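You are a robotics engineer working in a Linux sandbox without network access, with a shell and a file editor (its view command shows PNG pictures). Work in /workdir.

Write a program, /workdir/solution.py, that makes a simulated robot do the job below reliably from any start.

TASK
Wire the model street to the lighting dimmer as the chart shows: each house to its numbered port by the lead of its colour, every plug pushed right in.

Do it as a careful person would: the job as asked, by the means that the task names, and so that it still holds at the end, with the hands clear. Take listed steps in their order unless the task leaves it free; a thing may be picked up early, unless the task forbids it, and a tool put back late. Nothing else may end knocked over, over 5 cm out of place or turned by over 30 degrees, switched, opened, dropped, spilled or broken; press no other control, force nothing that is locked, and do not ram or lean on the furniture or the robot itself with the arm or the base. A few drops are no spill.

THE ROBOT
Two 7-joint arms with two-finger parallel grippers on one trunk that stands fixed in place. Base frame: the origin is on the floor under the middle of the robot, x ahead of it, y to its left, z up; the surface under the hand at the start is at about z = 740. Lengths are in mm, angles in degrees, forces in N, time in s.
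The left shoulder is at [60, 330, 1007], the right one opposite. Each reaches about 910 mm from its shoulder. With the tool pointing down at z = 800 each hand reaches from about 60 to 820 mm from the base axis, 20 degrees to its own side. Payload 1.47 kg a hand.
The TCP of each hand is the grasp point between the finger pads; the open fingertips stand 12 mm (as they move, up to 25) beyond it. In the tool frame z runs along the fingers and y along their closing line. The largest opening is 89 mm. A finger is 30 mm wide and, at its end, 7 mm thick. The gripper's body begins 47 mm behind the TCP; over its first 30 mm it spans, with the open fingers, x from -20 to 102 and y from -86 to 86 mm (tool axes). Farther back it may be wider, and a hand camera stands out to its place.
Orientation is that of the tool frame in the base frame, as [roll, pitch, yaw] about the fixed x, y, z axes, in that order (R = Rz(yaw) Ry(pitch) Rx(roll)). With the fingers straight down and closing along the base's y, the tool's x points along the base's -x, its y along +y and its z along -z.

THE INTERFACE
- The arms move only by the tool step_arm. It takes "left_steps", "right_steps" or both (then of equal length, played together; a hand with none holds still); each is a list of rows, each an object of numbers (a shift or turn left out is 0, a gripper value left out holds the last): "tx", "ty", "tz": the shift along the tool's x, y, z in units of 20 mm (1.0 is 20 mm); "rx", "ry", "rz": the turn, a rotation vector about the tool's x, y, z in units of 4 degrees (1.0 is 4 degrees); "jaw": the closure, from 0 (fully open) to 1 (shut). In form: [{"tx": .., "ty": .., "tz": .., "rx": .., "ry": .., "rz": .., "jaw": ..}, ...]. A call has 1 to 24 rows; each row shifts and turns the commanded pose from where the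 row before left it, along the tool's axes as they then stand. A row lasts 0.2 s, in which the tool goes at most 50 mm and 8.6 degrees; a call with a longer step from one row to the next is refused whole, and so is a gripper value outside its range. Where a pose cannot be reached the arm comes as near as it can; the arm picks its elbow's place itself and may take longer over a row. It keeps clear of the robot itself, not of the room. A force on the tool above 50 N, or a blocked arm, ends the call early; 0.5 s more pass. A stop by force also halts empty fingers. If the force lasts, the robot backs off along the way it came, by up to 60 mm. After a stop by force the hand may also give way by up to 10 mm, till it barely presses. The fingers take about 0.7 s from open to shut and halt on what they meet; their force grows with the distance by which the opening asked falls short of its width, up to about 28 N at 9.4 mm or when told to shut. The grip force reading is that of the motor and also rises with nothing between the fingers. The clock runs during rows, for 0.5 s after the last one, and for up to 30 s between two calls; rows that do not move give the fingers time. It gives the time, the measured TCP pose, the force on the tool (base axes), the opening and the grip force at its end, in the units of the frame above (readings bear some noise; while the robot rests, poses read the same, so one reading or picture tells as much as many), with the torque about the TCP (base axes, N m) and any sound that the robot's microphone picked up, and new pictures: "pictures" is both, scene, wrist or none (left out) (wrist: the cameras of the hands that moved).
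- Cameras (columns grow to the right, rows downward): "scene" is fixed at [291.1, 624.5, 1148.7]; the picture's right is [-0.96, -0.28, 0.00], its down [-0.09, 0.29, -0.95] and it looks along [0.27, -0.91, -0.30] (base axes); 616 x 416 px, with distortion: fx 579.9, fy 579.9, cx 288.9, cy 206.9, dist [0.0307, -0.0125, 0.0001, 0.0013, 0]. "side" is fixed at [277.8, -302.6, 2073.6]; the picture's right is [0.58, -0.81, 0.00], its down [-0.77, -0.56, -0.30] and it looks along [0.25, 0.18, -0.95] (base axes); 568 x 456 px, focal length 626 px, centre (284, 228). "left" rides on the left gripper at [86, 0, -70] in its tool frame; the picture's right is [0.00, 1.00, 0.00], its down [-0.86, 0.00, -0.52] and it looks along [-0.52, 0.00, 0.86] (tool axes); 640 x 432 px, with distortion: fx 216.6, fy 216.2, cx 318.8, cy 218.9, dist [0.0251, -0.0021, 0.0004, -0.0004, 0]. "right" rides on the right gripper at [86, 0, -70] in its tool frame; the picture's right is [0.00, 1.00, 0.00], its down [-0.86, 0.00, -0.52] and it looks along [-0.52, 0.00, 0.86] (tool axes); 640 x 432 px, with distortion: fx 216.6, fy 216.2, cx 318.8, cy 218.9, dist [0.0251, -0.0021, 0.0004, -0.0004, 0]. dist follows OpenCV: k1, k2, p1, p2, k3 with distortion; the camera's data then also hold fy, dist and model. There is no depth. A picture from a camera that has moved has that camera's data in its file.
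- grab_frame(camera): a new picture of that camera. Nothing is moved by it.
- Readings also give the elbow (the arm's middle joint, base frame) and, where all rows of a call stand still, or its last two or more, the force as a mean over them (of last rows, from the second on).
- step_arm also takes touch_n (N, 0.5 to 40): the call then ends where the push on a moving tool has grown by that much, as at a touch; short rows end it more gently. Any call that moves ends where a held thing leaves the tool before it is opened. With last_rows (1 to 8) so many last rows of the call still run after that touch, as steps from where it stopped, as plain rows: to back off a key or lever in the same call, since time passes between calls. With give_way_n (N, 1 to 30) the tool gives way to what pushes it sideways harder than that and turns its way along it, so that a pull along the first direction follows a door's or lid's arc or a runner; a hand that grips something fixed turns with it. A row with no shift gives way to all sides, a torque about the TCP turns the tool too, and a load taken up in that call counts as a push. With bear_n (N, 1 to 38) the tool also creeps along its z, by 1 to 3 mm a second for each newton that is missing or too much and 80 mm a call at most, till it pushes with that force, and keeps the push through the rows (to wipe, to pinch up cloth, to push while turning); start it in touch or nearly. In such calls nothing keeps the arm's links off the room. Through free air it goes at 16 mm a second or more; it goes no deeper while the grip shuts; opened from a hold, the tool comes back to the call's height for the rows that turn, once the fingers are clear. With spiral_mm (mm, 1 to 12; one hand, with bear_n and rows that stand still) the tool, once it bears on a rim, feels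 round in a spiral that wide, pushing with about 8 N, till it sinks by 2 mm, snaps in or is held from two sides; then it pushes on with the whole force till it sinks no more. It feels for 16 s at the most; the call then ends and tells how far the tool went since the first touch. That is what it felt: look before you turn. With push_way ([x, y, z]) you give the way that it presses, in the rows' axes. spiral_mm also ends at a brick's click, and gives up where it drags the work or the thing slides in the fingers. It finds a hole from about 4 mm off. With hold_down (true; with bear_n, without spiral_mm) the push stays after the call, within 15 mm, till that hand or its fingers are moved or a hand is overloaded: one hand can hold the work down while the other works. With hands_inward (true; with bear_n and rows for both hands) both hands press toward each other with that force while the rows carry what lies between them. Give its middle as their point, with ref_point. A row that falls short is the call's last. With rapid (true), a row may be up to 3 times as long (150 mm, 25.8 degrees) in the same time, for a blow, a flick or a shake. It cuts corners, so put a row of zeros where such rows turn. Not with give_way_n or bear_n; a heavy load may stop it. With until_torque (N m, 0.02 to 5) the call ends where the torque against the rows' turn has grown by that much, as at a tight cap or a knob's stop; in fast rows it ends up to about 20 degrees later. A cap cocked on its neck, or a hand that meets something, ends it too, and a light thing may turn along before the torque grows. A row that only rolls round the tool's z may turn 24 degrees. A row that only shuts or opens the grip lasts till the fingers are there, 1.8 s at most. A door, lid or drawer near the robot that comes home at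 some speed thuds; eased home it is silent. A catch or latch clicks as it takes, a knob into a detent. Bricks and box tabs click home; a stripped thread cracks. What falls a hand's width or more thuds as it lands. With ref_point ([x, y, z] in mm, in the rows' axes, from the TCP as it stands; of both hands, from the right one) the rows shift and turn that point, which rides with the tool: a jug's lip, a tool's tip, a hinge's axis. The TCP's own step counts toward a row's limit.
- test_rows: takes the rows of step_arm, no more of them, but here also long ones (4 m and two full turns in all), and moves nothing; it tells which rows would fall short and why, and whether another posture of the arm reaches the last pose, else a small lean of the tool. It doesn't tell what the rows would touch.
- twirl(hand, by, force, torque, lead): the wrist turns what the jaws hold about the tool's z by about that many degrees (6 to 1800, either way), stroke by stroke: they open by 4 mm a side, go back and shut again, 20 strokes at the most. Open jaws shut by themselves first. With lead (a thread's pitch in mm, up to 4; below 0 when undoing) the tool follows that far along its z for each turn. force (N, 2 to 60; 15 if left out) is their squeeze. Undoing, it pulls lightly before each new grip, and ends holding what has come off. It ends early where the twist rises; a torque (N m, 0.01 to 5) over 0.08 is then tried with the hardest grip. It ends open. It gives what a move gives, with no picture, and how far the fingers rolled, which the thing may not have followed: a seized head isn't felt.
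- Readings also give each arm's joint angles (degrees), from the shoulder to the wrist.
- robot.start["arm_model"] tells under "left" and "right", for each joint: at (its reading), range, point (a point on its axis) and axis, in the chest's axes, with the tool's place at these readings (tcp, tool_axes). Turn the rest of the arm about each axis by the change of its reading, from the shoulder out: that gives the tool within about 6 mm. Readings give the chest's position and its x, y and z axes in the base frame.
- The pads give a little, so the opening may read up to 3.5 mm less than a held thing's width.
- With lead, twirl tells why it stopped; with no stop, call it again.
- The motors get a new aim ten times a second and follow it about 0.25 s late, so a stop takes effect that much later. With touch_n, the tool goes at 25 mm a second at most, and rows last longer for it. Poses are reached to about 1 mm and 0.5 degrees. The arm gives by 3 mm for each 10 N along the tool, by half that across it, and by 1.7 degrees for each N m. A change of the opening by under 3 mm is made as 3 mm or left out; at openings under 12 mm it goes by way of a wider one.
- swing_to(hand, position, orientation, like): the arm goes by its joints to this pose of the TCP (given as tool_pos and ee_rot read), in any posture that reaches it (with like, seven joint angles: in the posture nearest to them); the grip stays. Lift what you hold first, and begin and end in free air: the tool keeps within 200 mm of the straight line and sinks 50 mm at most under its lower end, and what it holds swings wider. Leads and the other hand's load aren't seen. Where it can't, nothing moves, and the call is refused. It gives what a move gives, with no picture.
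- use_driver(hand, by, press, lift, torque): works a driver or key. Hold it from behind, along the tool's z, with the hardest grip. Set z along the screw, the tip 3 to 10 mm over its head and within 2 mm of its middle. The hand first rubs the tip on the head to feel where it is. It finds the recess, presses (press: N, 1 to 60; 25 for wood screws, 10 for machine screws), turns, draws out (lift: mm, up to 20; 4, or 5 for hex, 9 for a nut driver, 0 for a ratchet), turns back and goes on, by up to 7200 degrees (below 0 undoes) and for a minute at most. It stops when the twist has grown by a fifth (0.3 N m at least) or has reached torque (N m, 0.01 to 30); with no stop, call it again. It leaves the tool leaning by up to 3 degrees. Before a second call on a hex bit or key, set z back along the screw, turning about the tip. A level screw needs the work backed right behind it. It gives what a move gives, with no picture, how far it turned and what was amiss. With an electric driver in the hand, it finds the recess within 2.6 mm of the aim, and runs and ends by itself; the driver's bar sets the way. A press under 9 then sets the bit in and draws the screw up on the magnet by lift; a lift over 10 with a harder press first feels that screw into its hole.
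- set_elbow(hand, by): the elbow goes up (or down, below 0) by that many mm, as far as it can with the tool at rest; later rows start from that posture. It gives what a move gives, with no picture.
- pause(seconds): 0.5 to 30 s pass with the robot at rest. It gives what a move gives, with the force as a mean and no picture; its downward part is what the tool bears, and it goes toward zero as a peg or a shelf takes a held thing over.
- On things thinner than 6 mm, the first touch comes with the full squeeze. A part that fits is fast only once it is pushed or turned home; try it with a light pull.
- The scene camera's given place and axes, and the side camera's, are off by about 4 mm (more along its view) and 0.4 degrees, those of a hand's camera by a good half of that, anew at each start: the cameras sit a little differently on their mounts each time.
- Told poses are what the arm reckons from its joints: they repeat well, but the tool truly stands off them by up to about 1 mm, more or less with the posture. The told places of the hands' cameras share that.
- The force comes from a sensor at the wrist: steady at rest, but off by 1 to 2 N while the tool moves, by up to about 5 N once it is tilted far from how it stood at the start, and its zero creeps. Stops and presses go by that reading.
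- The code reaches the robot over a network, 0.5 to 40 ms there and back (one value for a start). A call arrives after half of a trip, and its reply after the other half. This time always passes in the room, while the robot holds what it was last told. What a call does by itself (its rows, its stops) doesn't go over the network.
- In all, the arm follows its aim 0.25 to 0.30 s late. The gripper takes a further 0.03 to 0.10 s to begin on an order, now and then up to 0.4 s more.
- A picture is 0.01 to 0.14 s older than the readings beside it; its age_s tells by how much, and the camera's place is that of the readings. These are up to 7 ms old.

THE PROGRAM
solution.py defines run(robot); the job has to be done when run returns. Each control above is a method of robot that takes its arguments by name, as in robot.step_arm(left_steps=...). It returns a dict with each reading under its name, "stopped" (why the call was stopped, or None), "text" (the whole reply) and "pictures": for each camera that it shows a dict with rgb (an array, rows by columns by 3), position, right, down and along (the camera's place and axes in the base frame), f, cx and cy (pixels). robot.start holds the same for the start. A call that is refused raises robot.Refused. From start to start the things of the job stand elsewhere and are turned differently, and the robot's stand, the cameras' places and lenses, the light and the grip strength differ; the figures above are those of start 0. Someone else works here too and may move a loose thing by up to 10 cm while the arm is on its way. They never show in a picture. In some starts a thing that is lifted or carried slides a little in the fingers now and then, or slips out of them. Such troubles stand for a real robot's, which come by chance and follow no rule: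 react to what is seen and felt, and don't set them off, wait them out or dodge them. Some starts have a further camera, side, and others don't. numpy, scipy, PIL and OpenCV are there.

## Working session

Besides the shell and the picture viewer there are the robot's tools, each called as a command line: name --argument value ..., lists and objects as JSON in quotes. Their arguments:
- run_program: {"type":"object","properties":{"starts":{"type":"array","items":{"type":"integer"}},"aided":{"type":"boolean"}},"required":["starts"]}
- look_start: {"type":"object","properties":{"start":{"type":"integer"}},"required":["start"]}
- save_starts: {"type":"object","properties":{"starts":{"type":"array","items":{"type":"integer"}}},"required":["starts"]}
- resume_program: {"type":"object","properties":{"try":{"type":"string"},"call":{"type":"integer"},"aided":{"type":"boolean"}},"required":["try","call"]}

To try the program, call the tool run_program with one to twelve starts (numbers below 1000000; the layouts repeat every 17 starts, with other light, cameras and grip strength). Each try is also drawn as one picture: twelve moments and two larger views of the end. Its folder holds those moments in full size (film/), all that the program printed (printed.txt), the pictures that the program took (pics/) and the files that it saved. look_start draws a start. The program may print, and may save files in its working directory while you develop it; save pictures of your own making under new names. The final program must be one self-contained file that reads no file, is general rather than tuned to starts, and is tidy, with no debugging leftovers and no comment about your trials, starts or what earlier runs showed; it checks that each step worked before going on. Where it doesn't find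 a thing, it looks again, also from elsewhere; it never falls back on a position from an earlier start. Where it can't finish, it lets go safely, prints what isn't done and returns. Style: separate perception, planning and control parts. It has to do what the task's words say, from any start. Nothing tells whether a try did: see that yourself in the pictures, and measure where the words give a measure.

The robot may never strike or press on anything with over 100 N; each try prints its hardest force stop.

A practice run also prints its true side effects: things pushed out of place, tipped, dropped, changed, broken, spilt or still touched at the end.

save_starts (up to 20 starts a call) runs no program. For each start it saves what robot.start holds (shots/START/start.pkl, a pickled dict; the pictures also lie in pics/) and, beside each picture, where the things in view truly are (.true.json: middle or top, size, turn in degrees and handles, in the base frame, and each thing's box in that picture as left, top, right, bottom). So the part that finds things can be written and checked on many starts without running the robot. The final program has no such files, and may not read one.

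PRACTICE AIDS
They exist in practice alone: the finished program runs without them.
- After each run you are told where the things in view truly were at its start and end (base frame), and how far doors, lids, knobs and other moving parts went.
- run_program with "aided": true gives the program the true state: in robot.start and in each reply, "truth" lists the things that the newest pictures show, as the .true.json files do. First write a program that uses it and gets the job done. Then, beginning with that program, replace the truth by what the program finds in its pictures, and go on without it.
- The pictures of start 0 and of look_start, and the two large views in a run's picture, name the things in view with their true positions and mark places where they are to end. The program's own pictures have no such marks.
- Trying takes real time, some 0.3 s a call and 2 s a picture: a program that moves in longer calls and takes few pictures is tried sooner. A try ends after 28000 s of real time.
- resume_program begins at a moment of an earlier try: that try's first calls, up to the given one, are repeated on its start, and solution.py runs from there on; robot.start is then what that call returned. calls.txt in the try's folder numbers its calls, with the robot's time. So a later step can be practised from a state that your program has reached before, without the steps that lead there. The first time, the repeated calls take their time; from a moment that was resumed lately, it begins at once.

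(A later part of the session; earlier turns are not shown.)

resume_program --try "017_start21" --call 184 --aided true

```text
start 21: the program ran to its end; ended at 593 s after 90 calls; force stops 0; side effects: none; picture: runs/018_start21/film.png
truly, at the start (base frame, mm): red lead middle [462.0, 62.0, 742.0]; red jack plug middle [500.0, -61.0, 746.0], turned -173.0 degrees; red jack plug middle [455.0, -67.0, 746.0], turned -173.0 degrees; yellow lead middle [622.0, -421.0, 742.0]; yellow jack plug middle [544.0, -318.0, 746.0], turned 27.0 degrees; yellow jack plug middle [584.0, -298.0, 746.0], turned 27.0 degrees; green lead middle [535.0, -48.0, 742.0]; green jack plug middle [510.0, -158.0, 746.0], turned -178.0 degrees; green jack plug middle [465.0, -159.0, 746.0], turned -178.0 degrees; blue lead middle [477.0, -463.0, 742.0]; blue jack plug middle [440.0, -341.0, 746.0], turned 8.0 degrees; blue jack plug middle [485.0, -334.0, 746.0], turned 8.0 degrees; flat card box left front ear middle [467.0, 198.0, 741.0], turned to -0.0 degrees (shut 90.0, open 0.0); flat card box inner wall middle [573.0, 144.0, 741.0], turned to 0.0 degrees (shut 90.0, open 0.0); flat card box wall top middle [573.0, 171.0, 741.0], turned to -0.0 degrees (shut 90.0, open 0.0); flat card box front wall middle [573.0, 199.0, 741.0], turned to -0.0 degrees (shut 90.0, open 0.0)
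truly, at the end (base frame, mm): red lead middle [568.0, -155.0, 756.0]; red jack plug middle [657.0, 16.0, 774.0], turned -90.0 degrees; red jack plug middle [657.0, -296.0, 774.0], turned -90.0 degrees; yellow lead middle [574.0, -157.0, 760.0]; yellow jack plug middle [657.0, -44.0, 774.0], turned -90.0 degrees; yellow jack plug middle [657.0, -246.0, 774.0], turned -90.0 degrees; green lead middle [568.0, -229.0, 758.0]; green jack plug middle [656.0, -396.0, 774.0], turned -90.0 degrees; green jack plug middle [657.0, -104.0, 774.0], turned -90.0 degrees; blue lead middle [564.0, -258.0, 751.0]; blue jack plug middle [657.0, -164.0, 774.0], turned -90.0 degrees; blue jack plug middle [657.0, -346.0, 774.0], turned -90.0 degrees; wiring chart middle [937.0, -136.0, 873.0], turned -95.0 degrees; flat card box left side middle [467.0, 300.0, 741.0], turned to -0.0 degrees (shut 90.0, open 0.0); flat card box left back ear middle [467.0, 401.0, 741.0], turned to -0.0 degrees (shut 90.0, open 0.0); flat card box left front ear middle [467.0, 198.0, 741.0], turned to 0.0 degrees (shut 90.0, open 0.0)
truly, parts that move: flat card box left front ear turns from 90 (shut) to 0 (open) degrees: -0 at the start, -0 to -0 on the way, 0 at the end; flat card box inner wall turns from 90 (shut) to 0 (open) degrees: 0 at the start, 0 to 0 on the way, 0 at the end; flat card box wall top turns from 90 (shut) to 0 (open) degrees: -0 at the start, -0 to -0 on the way, 0 at the end; flat card box front wall turns from 90 (shut) to 0 (open) degrees: -0 at the start, -0 to -0 on the way, -0 at the end; flat card box left side turns from 90 (shut) to 0 (open) degrees: -0 at the start, -0 to -0 on the way, -0 at the end; flat card box left back ear turns from 90 (shut) to 0 (open) degrees: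 0 at the start, 0 to 0 on the way, -0 at the end; flat card box left lid wing turns from 90 (shut) to 0 (open) degrees: 0 at the start, 0 to 0 on the way, 0 at the end; flat card box right front ear turns from 90 (shut) to 0 (open) degrees: -0 at the start, -0 to -0 on the way, -0 at the end
[]
```

```bash
cd /workdir && cat src/a_head.py src/b1_view.py src/b4_plugs.py
```

```text
"""Wire the model street to the lighting dimmer as the chart shows.

The right hand does the work and its camera does all the looking; the left hand is parked.
It finds the two rows of sockets, reads the chart against their labels, and then takes one
plug after the other from the table and pushes it home, looking afresh before each.

Parts: geometry, perception, planning, control, the job.
Lengths are in mm and angles in degrees, in the base frame unless said otherwise.
A pose is [x, y, z, heading, pitch, lean]; see `orientation`.
"""
import itertools
from dataclasses import dataclass
from functools import cached_property

import cv2
import numpy as np
from scipy.ndimage import gaussian_filter, map_coordinates, maximum_filter
from scipy.optimize import least_squares
from scipy.spatial.transform import Rotation

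# ======================================================================================
# Geometry
# ======================================================================================

TABLE_Z = 740.0
UP = np.array([0.0, 0.0, 1.0])
FINGERS_DOWN = np.diag([-1.0, 1.0, -1.0])

FULL_OPENING = 88.7
FINGER_HALF_WIDTH = 15.0
FINGER_THICKNESS = 7.0

# A jack plug along its own axis, from its middle: boot, body, pin.
BOOT_END, BODY_BACK, BODY_FRONT, PIN_TIP = -25.0, -15.0, 11.0, 25.0
BODY_RADIUS, PIN_RADIUS, CORD_RADIUS = 6.0, 1.75, 2.0
BOOT_RADII = (2.6, 3.6)

RING_RADIUS, HOLE_RADIUS = 7.0, 2.3


def unit(vector):
    return vector / np.linalg.norm(vector, axis=-1, keepdims=True)


def wrap(angle):
    return (angle + 180.0) % 360.0 - 180.0


def direction(heading, tilt=0.0):
    heading, tilt = np.radians(heading), np.radians(tilt)
    return np.array([np.cos(heading) * np.cos(tilt), np.sin(heading) * np.cos(tilt), np.sin(tilt)])


def heading_of(vector):
    return float(np.degrees(np.arctan2(vector[1], vector[0])))


def orientation(pose):
    """The tool's axes at a pose, or at many.

    With all angles 0 the fingers point down and the tool's front (its -x, away from the
    camera) looks along the base's x. Heading turns the front about the vertical, pitch swings
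    the fingers forward, and lean tips the wrist to the right.
    """
    angles = np.asarray(pose, float)[..., 3:] * [1, -1, 1]
    turns = Rotation.from_euler("ZYX", angles.reshape(-1, 3), degrees=True).as_matrix()
    return (turns @ FINGERS_DOWN).reshape(angles.shape[:-1] + (3, 3))


def make_pose(position, heading=0.0, pitch=0.0, lean=0.0):
    return np.array([*position, heading, pitch, lean], float)


def pose_from_axes(position, axes):
    angles = Rotation.from_matrix(axes @ FINGERS_DOWN).as_euler("ZYX", degrees=True)
    return make_pose(position, *(angles * [1, -1, 1]))


def shifted(pose, shift):
    return pose + [*shift, 0, 0, 0]


def backed_off(pose, distance):
    """The pose drawn back along the fingers."""
    return shifted(pose, -distance * orientation(pose)[:, 2])


def densify(waypoints, stride, turn=7.5):
    """Poses through the waypoints, at most stride mm and turn degrees apart."""
    poses = [waypoints[0]]
    for a, b in zip(waypoints, waypoints[1:]):
        count = max(1, np.linalg.norm((b - a)[:3]) / stride, np.linalg.norm((b - a)[3:]) / turn)
        poses.extend(np.linspace(a, b, int(np.ceil(count)) + 1)[1:])
    return np.array(poses)


def fingertip_depth(opening):
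    """How far the fingertips stand beyond the TCP: they swing on an arc as they close."""
    return np.sqrt(55.0 ** 2 - (opening / 2 - 8.9) ** 2) - 30.04


def box_corners(xs, ys, zs):
    return np.array(list(itertools.product(xs, ys, zs)), float)


@dataclass
class Plug:
    colour: str
    centre: np.ndarray
    heading: float      # where the pin points
    tilt: float = 0.0   # pin up
    quality: float = 0.0

    @property
    def axis(self):
        return direction(self.heading, self.tilt)

    def point(self, along):
        return self.centre + np.multiply.outer(along, self.axis)


@dataclass
class Socket:
    centre: np.ndarray
    heading: float      # the way in

    @property
    def inward(self):
        return direction(self.heading)

    @property
    def left(self):
        return direction(self.heading + 90)

    def plug(self, colour, gap=0.0):
        """A plug in this socket, with a gap between its body and the face."""
        return Plug(colour, self.centre - (BODY_FRONT + gap) * self.inward, self.heading)


class Trouble(Exception):
    """A step did not work out."""


class Stuck(Exception):
    """The job cannot go on."""


# ======================================================================================
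# Perception
# ======================================================================================

CAMERA_MOUNT = np.array([85.5, 0.0, -70.0])  # tool frame, before calibration

# Hue, its leeway, and the saturation at which a pixel counts as half covered.
LEAD_COLOURS = {"red": (2, 13, 0.34), "yellow": (53, 17, 0.45), "green": (125, 40, 0.21), "blue": (220, 35, 0.32)}


class View:
    """A picture of the hand camera, with the pose and the opening at which it was taken."""

    def __init__(self, picture, tcp, tool, opening, mount, white=(1.0, 1.0, 1.0)):
        self.rgb = picture["rgb"].astype(np.float32) / np.asarray(white, np.float32)
        self.tcp, self.tool, self.opening = tcp, tool, opening
        self.position = tcp + tool @ mount
        self.axes = np.array([picture["right"], picture["down"], picture["along"]], float).T
        self.focal = np.array([picture["f"], picture.get("fy", picture["f"])])
        self.middle = np.array([picture["cx"], picture["cy"]])
        self.distortion = np.array(picture.get("dist", np.zeros(5)), float)
        self.grey = self.rgb.mean(2)
        self.clear = self._clear_of_gripper()

    def from_tool(self, points):
        return np.asarray(points) @ self.tool.T + self.tcp

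    def depth(self, points):
        return (np.asarray(points) - self.position) @ self.axes[:, 2]

    def project(self, points):
        local = (np.asarray(points, float) - self.position) @ self.axes
        x, y = np.moveaxis(np.clip(local[..., :2] / np.maximum(local[..., 2:], 1.0), -2.5, 2.5), -1, 0)
        k1, k2, p1, p2, k3 = self.distortion
        r2 = x * x + y * y
        radial = 1 + r2 * (k1 + r2 * (k2 + r2 * k3))
        u = x * radial + 2 * p1 * x * y + p2 * (r2 + 2 * x * x)
        v = y * radial + p1 * (r2 + 2 * y * y) + 2 * p2 * x * y
        return np.stack([u, v], -1) * self.focal + self.middle

    def sample(self, layer, points, outside=0.0):
        """A layer of this picture, read off where the points appear."""
        pixels = self.project(points).astype(np.float32)
        grid = pixels.reshape(-1, pixels.shape[-2], 2)
        values = cv2.remap(layer, grid, None, cv2.INTER_LINEAR, borderValue=(outside,) * 4)
        return values.reshape(pixels.shape[:-1] + layer.shape[2:])

    def colour_cover(self, colour, darkest=0.3):
        """How far each pixel is covered by a lead's colour, from 0 to 1."""
        middle, leeway, half = LEAD_COLOURS[colour]
        hue, saturation, value = cv2.split(cv2.cvtColor(self.rgb, cv2.COLOR_RGB2HSV))
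        lit = np.clip(2.5 * saturation * value / darkest - 0.8, 0, 1) * np.clip(2 * value / darkest - 2, 0, 1)
        near_hue = np.clip((leeway - np.abs(wrap(hue - middle))) / 6 + 0.5, 0, 1)
        return self.clear * lit * near_hue * np.clip(saturation / half - 0.5, 0, 1)

    @cached_property
    def colours(self):
        return {colour: self.colour_cover(colour) for colour in LEAD_COLOURS}

    def other_colours(self, colour):
        return np.max([cover for name, cover in self.colours.items() if name != colour], 0)

    @cached_property
    def unhidden(self):
        """For each colour, 1 where neither the gripper nor another lead may hide it."""
        return {colour: self.clear * (1 - cv2.dilate(self.other_colours(colour), np.ones((3, 3), np.uint8)))
                for colour in LEAD_COLOURS}

    @cached_property
    def shine(self):
        """From 0 to 1, how much whiter than the table around it each pixel is."""
        whiteness = self.rgb.min(2)
        around = cv2.medianBlur(np.uint8(np.clip(100 * self.grey, 1, 255)), 21) / np.float32(100)
        return self.clear * np.clip(4 * (whiteness / around - 1.02), 0, 1)

    def _clear_of_gripper(self):
        """1 where the picture shows the room, 0 where the gripper is in the way."""
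        clear = np.ones(self.grey.shape, np.float32)
        half, tip = self.opening / 2, fingertip_depth(self.opening)
        parts = [box_corners((-20, 31), (-60, 60), (-75, -45))]
        for side in (-1, 1):
            def across(*offsets):
                return side * (half + np.array(offsets))
            parts += [box_corners((-15, 15), across(0, FINGER_THICKNESS), (tip, tip - 45)),
                      box_corners((-15, 15), across(0, 13.5), (tip - 13, tip - 45)),
                      np.vstack([box_corners((-9, 9), across(0, 22), (tip - 33, tip - 50)),
                                 box_corners((-9, 9), across(10, 54), (-38, -55))])]
        for corners in parts:
            outline = cv2.convexHull(np.round(self.project(self.from_tool(corners))).astype(np.int32))
            cv2.fillConvexPoly(clear, outline, 0.0)
        return clear


def table_white(view, sockets):
    """The colour of the grey table before the sockets; later pictures are divided by it."""
    points = np.array([[s.centre - d * s.inward for d in range(20, 150, 5)] for s in sockets])
    points[..., 2] = TABLE_Z
    return np.median(view.sample(view.rgb, points)[view.sample(view.clear, points) > 0.5], 0)


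def fingertip_edges():
    """Points on the open fingertips' outline, with the edge's way and the way out (tool frame)."""
    edges = []
    for s in (-1, 1):
        edges += [((15, s * 51.7, 9.75), (15, s * 51.7, 0.75), (0, s, 0)),
                  ((15, s * 47.35, 11.75), (15, s * 50.5, 11.75), (0, 0, 1)),
                  ((11, s * 44.35, 12.06), (-10, s * 44.35, 12.06), (0, -s, 0)),
                  ((-14.5, s * 44.35, 9.0), (-14.5, s * 44.35, -4.0), (0, -s, 0))]
    start, end, outward = np.array(edges, float).transpose(1, 0, 2)
    return (np.linspace(start, end, 8).reshape(-1, 3), np.tile(unit(end - start), (8, 1)), np.tile(outward, (8, 1)))


def find_edges(view, points, along, outward, reach):
    """The nearest dark-to-light edge across each model edge: pixels, normals, and which were seen."""
    pixels = view.project(points)
    normals = unit((view.project(points + 0.1 * along) - pixels)[:, ::-1] * [1, -1])
    normals *= np.sign(((view.project(points + 0.1 * outward) - pixels) * normals).sum(1))[:, None]
    steps = np.arange(-reach - 1, reach + 1.01, 0.125)
    probes = pixels[:, None] + steps[:, None] * normals[:, None]
    profile = map_coordinates(gaussian_filter(view.grey, 0.7), [probes[..., 1], probes[..., 0]], order=3)
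    rise = profile[:, 16:] - profile[:, :-16]
    best, rows = rise.argmax(1), np.arange(len(rise))
    dark_side, level = profile[rows, np.maximum(best - 4, 0)], np.median(view.grey)
    seen = (rise[rows, best] > 0.14 * level) & (dark_side < 0.5 * level) & (best > 0) & (best < rise.shape[1] - 1)
    return pixels + normals * steps[best + 8, None], normals, seen


def calibrate_mount(views):
    """The camera's true place on the hand, from where the open fingertips appear."""
    points, along, outward = fingertip_edges()
    offset = np.zeros(3)
    for reach in (8, 5, 2.5, 2):
        found = [find_edges(view, view.from_tool(points - offset), along @ view.tool.T, outward @ view.tool.T, reach)
                 for view in views]

        def misfit(trial):
            gaps = [((view.project(view.from_tool(points - trial)) - pixels) * normals).sum(1)[seen]
                    for view, (pixels, normals, seen) in zip(views, found)]
            return np.concatenate(gaps + [0.1 * trial])

        offset = least_squares(misfit, offset, loss="soft_l1", f_scale=0.3).x
    return CAMERA_MOUNT + offset


# ---- Plugs and cords ------------------------------------------------------------------

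LYING_Z = TABLE_Z + BODY_RADIUS
CIRCLE = np.column_stack([f(np.linspace(0, 2 * np.pi, 12, endpoint=False)) for f in (np.cos, np.sin)])
BODY = ((BODY_FRONT, BODY_RADIUS), (BODY_BACK, BODY_RADIUS))
BOOT = ((BODY_BACK, BOOT_RADII[1]), (BOOT_END, BOOT_RADII[0]))
CORD_STUB = ((BOOT_END, CORD_RADIUS), (BOOT_END - 6, CORD_RADIUS))


def outside_by(view, plug, pixels, parts=(BODY, BOOT, CORD_STUB)):
    """How many pixels each pixel lies outside the plug's outline; below 0 inside."""
    axis = plug.axis
    side = unit(np.cross(axis, view.position - plug.centre))
    circle = CIRCLE @ [side, np.cross(side, axis)]
    along, radius = np.array(parts).transpose(2, 0, 1)[..., None, None]
    distances = []
    for rim in view.project(plug.centre + along * axis + radius * circle).reshape(len(parts), -1, 2):
        outline = rim[cv2.convexHull(rim.astype(np.float32), returnPoints=False)[:, 0]]
        normals = (np.roll(outline, -1, 0) - outline)[:, ::-1] * [1, -1]
        normals /= np.linalg.norm(normals, axis=1, keepdims=True) + 1e-9
        distances.append((pixels @ normals.T - (outline * normals).sum(1)).max(1))
    return np.min(distances, 0)


def pixels_around(view, plug, margin):
    """The pixels within about margin mm of the plug's outline."""
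    scale = view.focal[0] / max(view.depth(plug.centre), 30)
    ends = view.project(plug.point([BOOT_END - 6, BODY_FRONT]))
    reach, size = 2 * (BODY_RADIUS + margin) * scale, view.grey.shape[::-1]
    low, high = np.clip([ends.min(0) - reach, ends.max(0) + reach], 0, size).astype(int)
    pixels = np.mgrid[low[0]:high[0], low[1]:high[1]].reshape(2, -1).T
    return pixels[outside_by(view, plug, pixels) < margin * scale]


def fit_outline(view, model, spread, margins):
    """The plug model(values) whose outline fits the view best, for values within about spread of zero.

    Each pass looks at so many mm around the outline. What fingers or other leads hide is left out.
    """
    values, spread = np.zeros(len(spread)), np.array(spread, float)
    colour = model(values).colour
    for margin in margins:
        pixels = pixels_around(view, model(values), margin)
        cover, weight = (layer[pixels[:, 1], pixels[:, 0]] for layer in (view.colours[colour], view.unhidden[colour]))

        def misfit(trial):
            inside = 0.5 - 0.5 * np.tanh(outside_by(view, model(trial), pixels))
            return np.concatenate([weight * (inside - cover), trial / spread])

        values = least_squares(misfit, values, loss="soft_l1", f_scale=0.3, xtol=1e-3, ftol=1e-3, max_nfev=15).x
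    plug = model(values)
    plug.quality = plug_quality(view, plug)
    return plug


def strip(centre, heading, along, across):
    """A level grid of points about a centre, at these distances along and across a heading."""
    return centre + np.outer(along, direction(heading))[:, None] + np.outer(across, direction(heading + 90))


def plug_quality(view, plug):
    """About 1 for a plug in full sight: a coloured body and boot with free sides, and a bright pin.

    A bunch of cords is told from it by going on where the pin should be.
    """
    def read(layer, along, across):
        return view.sample(layer, strip(plug.centre, plug.heading, along, across))

    def filled(along, across):
        weight = read(view.unhidden[plug.colour], along, across)
        return ((read(cover, along, across) * weight).mean() + 0.05) / (0.95 * weight.mean() + 0.1)

    cover, sides = view.colours[plug.colour], (-1, 1)
    body = sorted(filled(np.arange(8) + back, side * np.arange(1.5, 5)) for back in (-14, -6, 2) for side in sides)
    boot = filled(np.arange(BOOT_END - 5, BODY_BACK - 4), [-1, 0, 1])
    pin = read(view.shine, np.arange(BODY_FRONT + 4, PIN_TIP - 1), [-1, 0, 1]).mean()
    beside = [read(cover, np.arange(BOOT_END, BODY_FRONT), side * np.arange(9, 13)).mean() for side in sides]
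    going_on = np.sort(read(cover, np.arange(17, 32, 2), np.arange(-13, 14)).sum(1))[1] / (4 * CORD_RADIUS)
    hidden = 1 - read(view.unhidden[plug.colour], np.arange(BODY_BACK, BODY_FRONT), np.arange(-5, 6)).mean()
    return (0.65 * np.mean(body[:3]) + 0.2 * boot + 0.25 * pin
            - min(beside) - 0.1 * max(beside) - 0.4 * min(going_on, 1) - 0.5 * hidden ** 4)


def fit_lying(view, guess):
    def model(v):
        return Plug(guess.colour, np.array([*guess.centre[:2] + v[:2], LYING_Z]), wrap(guess.heading + v[2]))
    return fit_outline(view, model, (5, 5, 15), margins=(4, 2.5))


def fit_seated(view, colour, socket):
    """Fit a plug in a socket; also gives the gap between its body and the face."""
    def model(v):
        return Socket(socket.centre + v[1] * socket.left, socket.heading).plug(colour, gap=v[0])
    plug = fit_outline(view, model, (8, 1), margins=(9, 4))
    return plug, (socket.centre - plug.point(BODY_FRONT)) @ socket.inward


def without_plugs(view, cover, plugs, margin=1.5):
    """A colour cover with these plugs rubbed out."""
    cover = cover.copy()
    for plug in plugs:
        pixels = pixels_around(view, plug, margin)
        cover[pixels[:, 1], pixels[:, 0]] = 0
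    return cover


def around(point, reach):
    """The square area about a point, as its low and high corner."""
    return point[:2] - reach, point[:2] + reach


def table_grid(low, high, z, step=1.0):
    xs, ys = np.arange(low[0], high[0], step), np.arange(low[1], high[1], step)
    return np.dstack(np.broadcast_arrays(xs[:, None], ys[None], z))


def plug_filters(heading, step):
    """Filters for the colour and for the shine of a plug seen from above with this heading."""
    x, y = np.mgrid[-20:21, -20:21] * step
    way = direction(heading)
    along, across = x * way[0] + y * way[1], np.abs(y * way[0] - x * way[1])
    body = (along > BODY_BACK) & (along < BODY_FRONT) & (across < BODY_RADIUS)
    boot = (along > BOOT_END) & (along <= BODY_BACK) & (across < BOOT_RADII[0])
    pin = (along > BODY_FRONT + 2) & (along < PIN_TIP) & (across < PIN_RADIUS)
    around = (along > BOOT_END) & (along < BODY_FRONT + 8) & (across < 12) & ((across > 8) | (along > BODY_FRONT + 3))
    return np.float32(0.8 * body / body.sum() + 0.2 * boot / boot.sum() - 0.6 * around / around.sum()), np.float32(0.3 * pin / pin.sum())


def guess_lying(view, colour, area, known):
    """Rough places of plugs of a colour in an area (low corner, high corner), best first."""
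    step, headings = 1.5, np.arange(-180, 180, 10)
    grid = table_grid(area[0] - 30, area[1] + 30, LYING_Z, step)
    cover = np.maximum(without_plugs(view, view.colours[colour], known), 0.35 * view.other_colours(colour))
    plans = view.sample(cover, grid), view.sample(view.shine, grid)
    answers = np.array([sum(cv2.filter2D(plan, -1, kernel, borderType=cv2.BORDER_CONSTANT)
                            for plan, kernel in zip(plans, plug_filters(heading, step))) for heading in headings])
    answers *= np.all((area[0] < grid[..., :2]) & (grid[..., :2] < area[1]), -1)
    peaks = np.argwhere((answers > 0.5) & (answers == maximum_filter(answers, (3, 5, 5), mode="wrap")))
    guesses = [Plug(colour, grid[i, j], headings[k]) for k, i, j in sorted(peaks, key=lambda peak: -answers[tuple(peak)])[:60]]
    for guess in guesses:
        guess.quality = plug_quality(view, guess)
    return sorted(guesses, key=lambda guess: -guess.quality)


def apart(view, plug, others):
    """Whether the plug's body shows at another place of the picture than those of the others."""
    def body(of):
        return view.project(of.point([-10, -2, 6])) * view.depth(plug.centre) / view.focal[0]
    return all(np.linalg.norm(body(other) - body(plug)[:, None], axis=2).min() > 9 for other in others)


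def may_be_buried(view, plug):
    """Whether a plug may lie here under cords: some of its colour shows, and little bare table."""
    body = strip(plug.centre, plug.heading, np.arange(BODY_BACK + 1, BODY_FRONT - 1), np.arange(-4, 5))
    own = view.sample(view.colours[plug.colour], body)
    return own.mean() > 0.04 and (view.sample(view.unhidden[plug.colour], body) * (1 - own)).mean() < 0.35


def find_lying(view, colour, area, seated, most, seen_before):
    """The loose plugs of a colour in an area; failing that, those seen before that cords may hide by now."""
    plugs = []
    for guess in guess_lying(view, colour, area, seated):
        if guess.quality > 0.5 and len(plugs) < most and apart(view, guess, seated + plugs):
            fitted = fit_lying(view, guess)
            plug = fitted if fitted.quality > guess.quality - 0.08 else guess
            if plug.quality > 0.58 and apart(view, plug, seated):
                plugs.append(plug)
    for plug in seen_before:
        if plug.colour == colour and len(plugs) < most and apart(view, plug, plugs) and may_be_buried(view, plug):
            plugs.append(fit_lying(view, plug) if view.depth(plug.centre) < 200 else plug)
    return plugs


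def cord_stretches(view, colour, area):
    """Points and headings on a lead's cord in an area, with a cost that is low where it lies straight and free."""
    grid = table_grid(*area, TABLE_Z + CORD_RADIUS, 3)
    own, headings = view.colours[colour], np.arange(-180, 0, 15)
    taken = np.maximum(own, 1 - view.unhidden[colour])
    middle, sides = (np.array([strip(0, heading, np.arange(-15, 16, 3), across).reshape(-1, 3) for heading in headings])
                     for across in ([0], [-16, -13, -10, -7, 7, 10, 13, 16]))
    for point in grid[view.sample(own, grid) > 0.5]:
        costs = 10 * (1 - view.sample(own, point + middle).mean(1)) + 40 * view.sample(taken, point + sides).mean(1)
        yield point, headings[costs.argmin()], costs.min()


CORD_STEP = 5.0


def trace_cord(view, plug, length=90.0):
    """Points along the cord from the plug's boot, CORD_STEP apart, as far as it can be followed."""
    cover = cv2.GaussianBlur(np.maximum(view.colours[plug.colour], 0.4 * view.other_colours(plug.colour)), (0, 0), 1.0)
    points, heading, blind = [plug.point(BOOT_END)], plug.heading + 180, 0
    turns, ahead = np.arange(-24, 25, 3.0), np.arange(2.0, 16, 2)
    while len(points) * CORD_STEP <= length and blind < 4:
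        angles = np.radians(heading + turns[:, None] * (0.8 + ahead / 25))
        probes = points[-1] + ahead[:, None] * np.dstack([np.cos(angles), np.sin(angles), 0 * angles])
        probes[..., 2] = TABLE_Z + CORD_RADIUS + 4 * 0.8 ** len(points)
        heading += turns[(view.sample(cover, probes).mean(1) - 0.1 * (turns / 24) ** 2).argmax()]
        points.append(np.array([*(points[-1] + CORD_STEP * direction(heading))[:2], probes[0, 0, 2]]))
        blind = 0 if view.sample(view.colours[plug.colour], points[-1][None])[0] > 0.3 else blind + 1
    return np.array(points[:len(points) - blind])


class LeadEnd:
    """A loose plug with the first stretch of its cord, and the clutter of other cords around them.

    A station is a distance along it from the plug's middle, negative toward the cord.
    """

    def __init__(self, view, plug):
        self.view, self.plug, self.cord = view, plug, trace_cord(view, plug)
        self.last_station = BOOT_END - CORD_STEP * (len(self.cord) - 1)
        own = without_plugs(view, view.colours[plug.colour], [plug], margin=2.5)
        for point in self.point(np.arange(self.last_station, BOOT_END)):
            radius = (CORD_RADIUS + 2.5) * view.focal[0] / view.depth(point)
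            cv2.circle(own, np.round(view.project(point)).astype(int).tolist(), int(np.ceil(radius)), 0.0, -1)
        self.clutter = np.maximum(own, view.other_colours(plug.colour))

    def point(self, station):
        known = np.vstack([self.cord[::-1], self.plug.point(100.0)])
        stations = [*np.linspace(self.last_station, BOOT_END, len(self.cord)), 100.0]
        return np.stack([np.interp(station, stations, values) for values in known.T], -1)

    def heading(self, station):
        return heading_of(self.point(station + 12) - self.point(station - 12))

    def cord_length(self, centre, heading, along, across):
        """About how many mm of other cords lie in a strip on either side of a line; what isn't seen counts too."""
        offsets = np.arange(*across) + 0.5
        points = strip(centre, heading, np.arange(*along), [*offsets, *-offsets])
        return self.view.sample(self.clutter, points, outside=0.2).sum() / (2 * CORD_RADIUS)

    def covered_stations(self):
        """Where other cords run over the plug."""
        stations = np.arange(BOOT_END, PIN_TIP)
        points = strip(self.plug.centre + BODY_RADIUS / 2 * UP, self.plug.heading, stations, np.arange(-2, 3))
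        return stations[self.view.sample(self.clutter, points).mean(1) > 0.25]
```

```bash
cd /workdir && python3 sm.py 018 21 | cut -c1-220 | head -60; cat runs/018_start21/printed.txt | cut -c1-200 | head
```

```text
018_start21 593.1 [30,6] | g spiral >-397 ![] 
   gaps -0.1 0.2 1.5 0.7 -0.1 -1.0 2.3 0.4 (4)
[]
```

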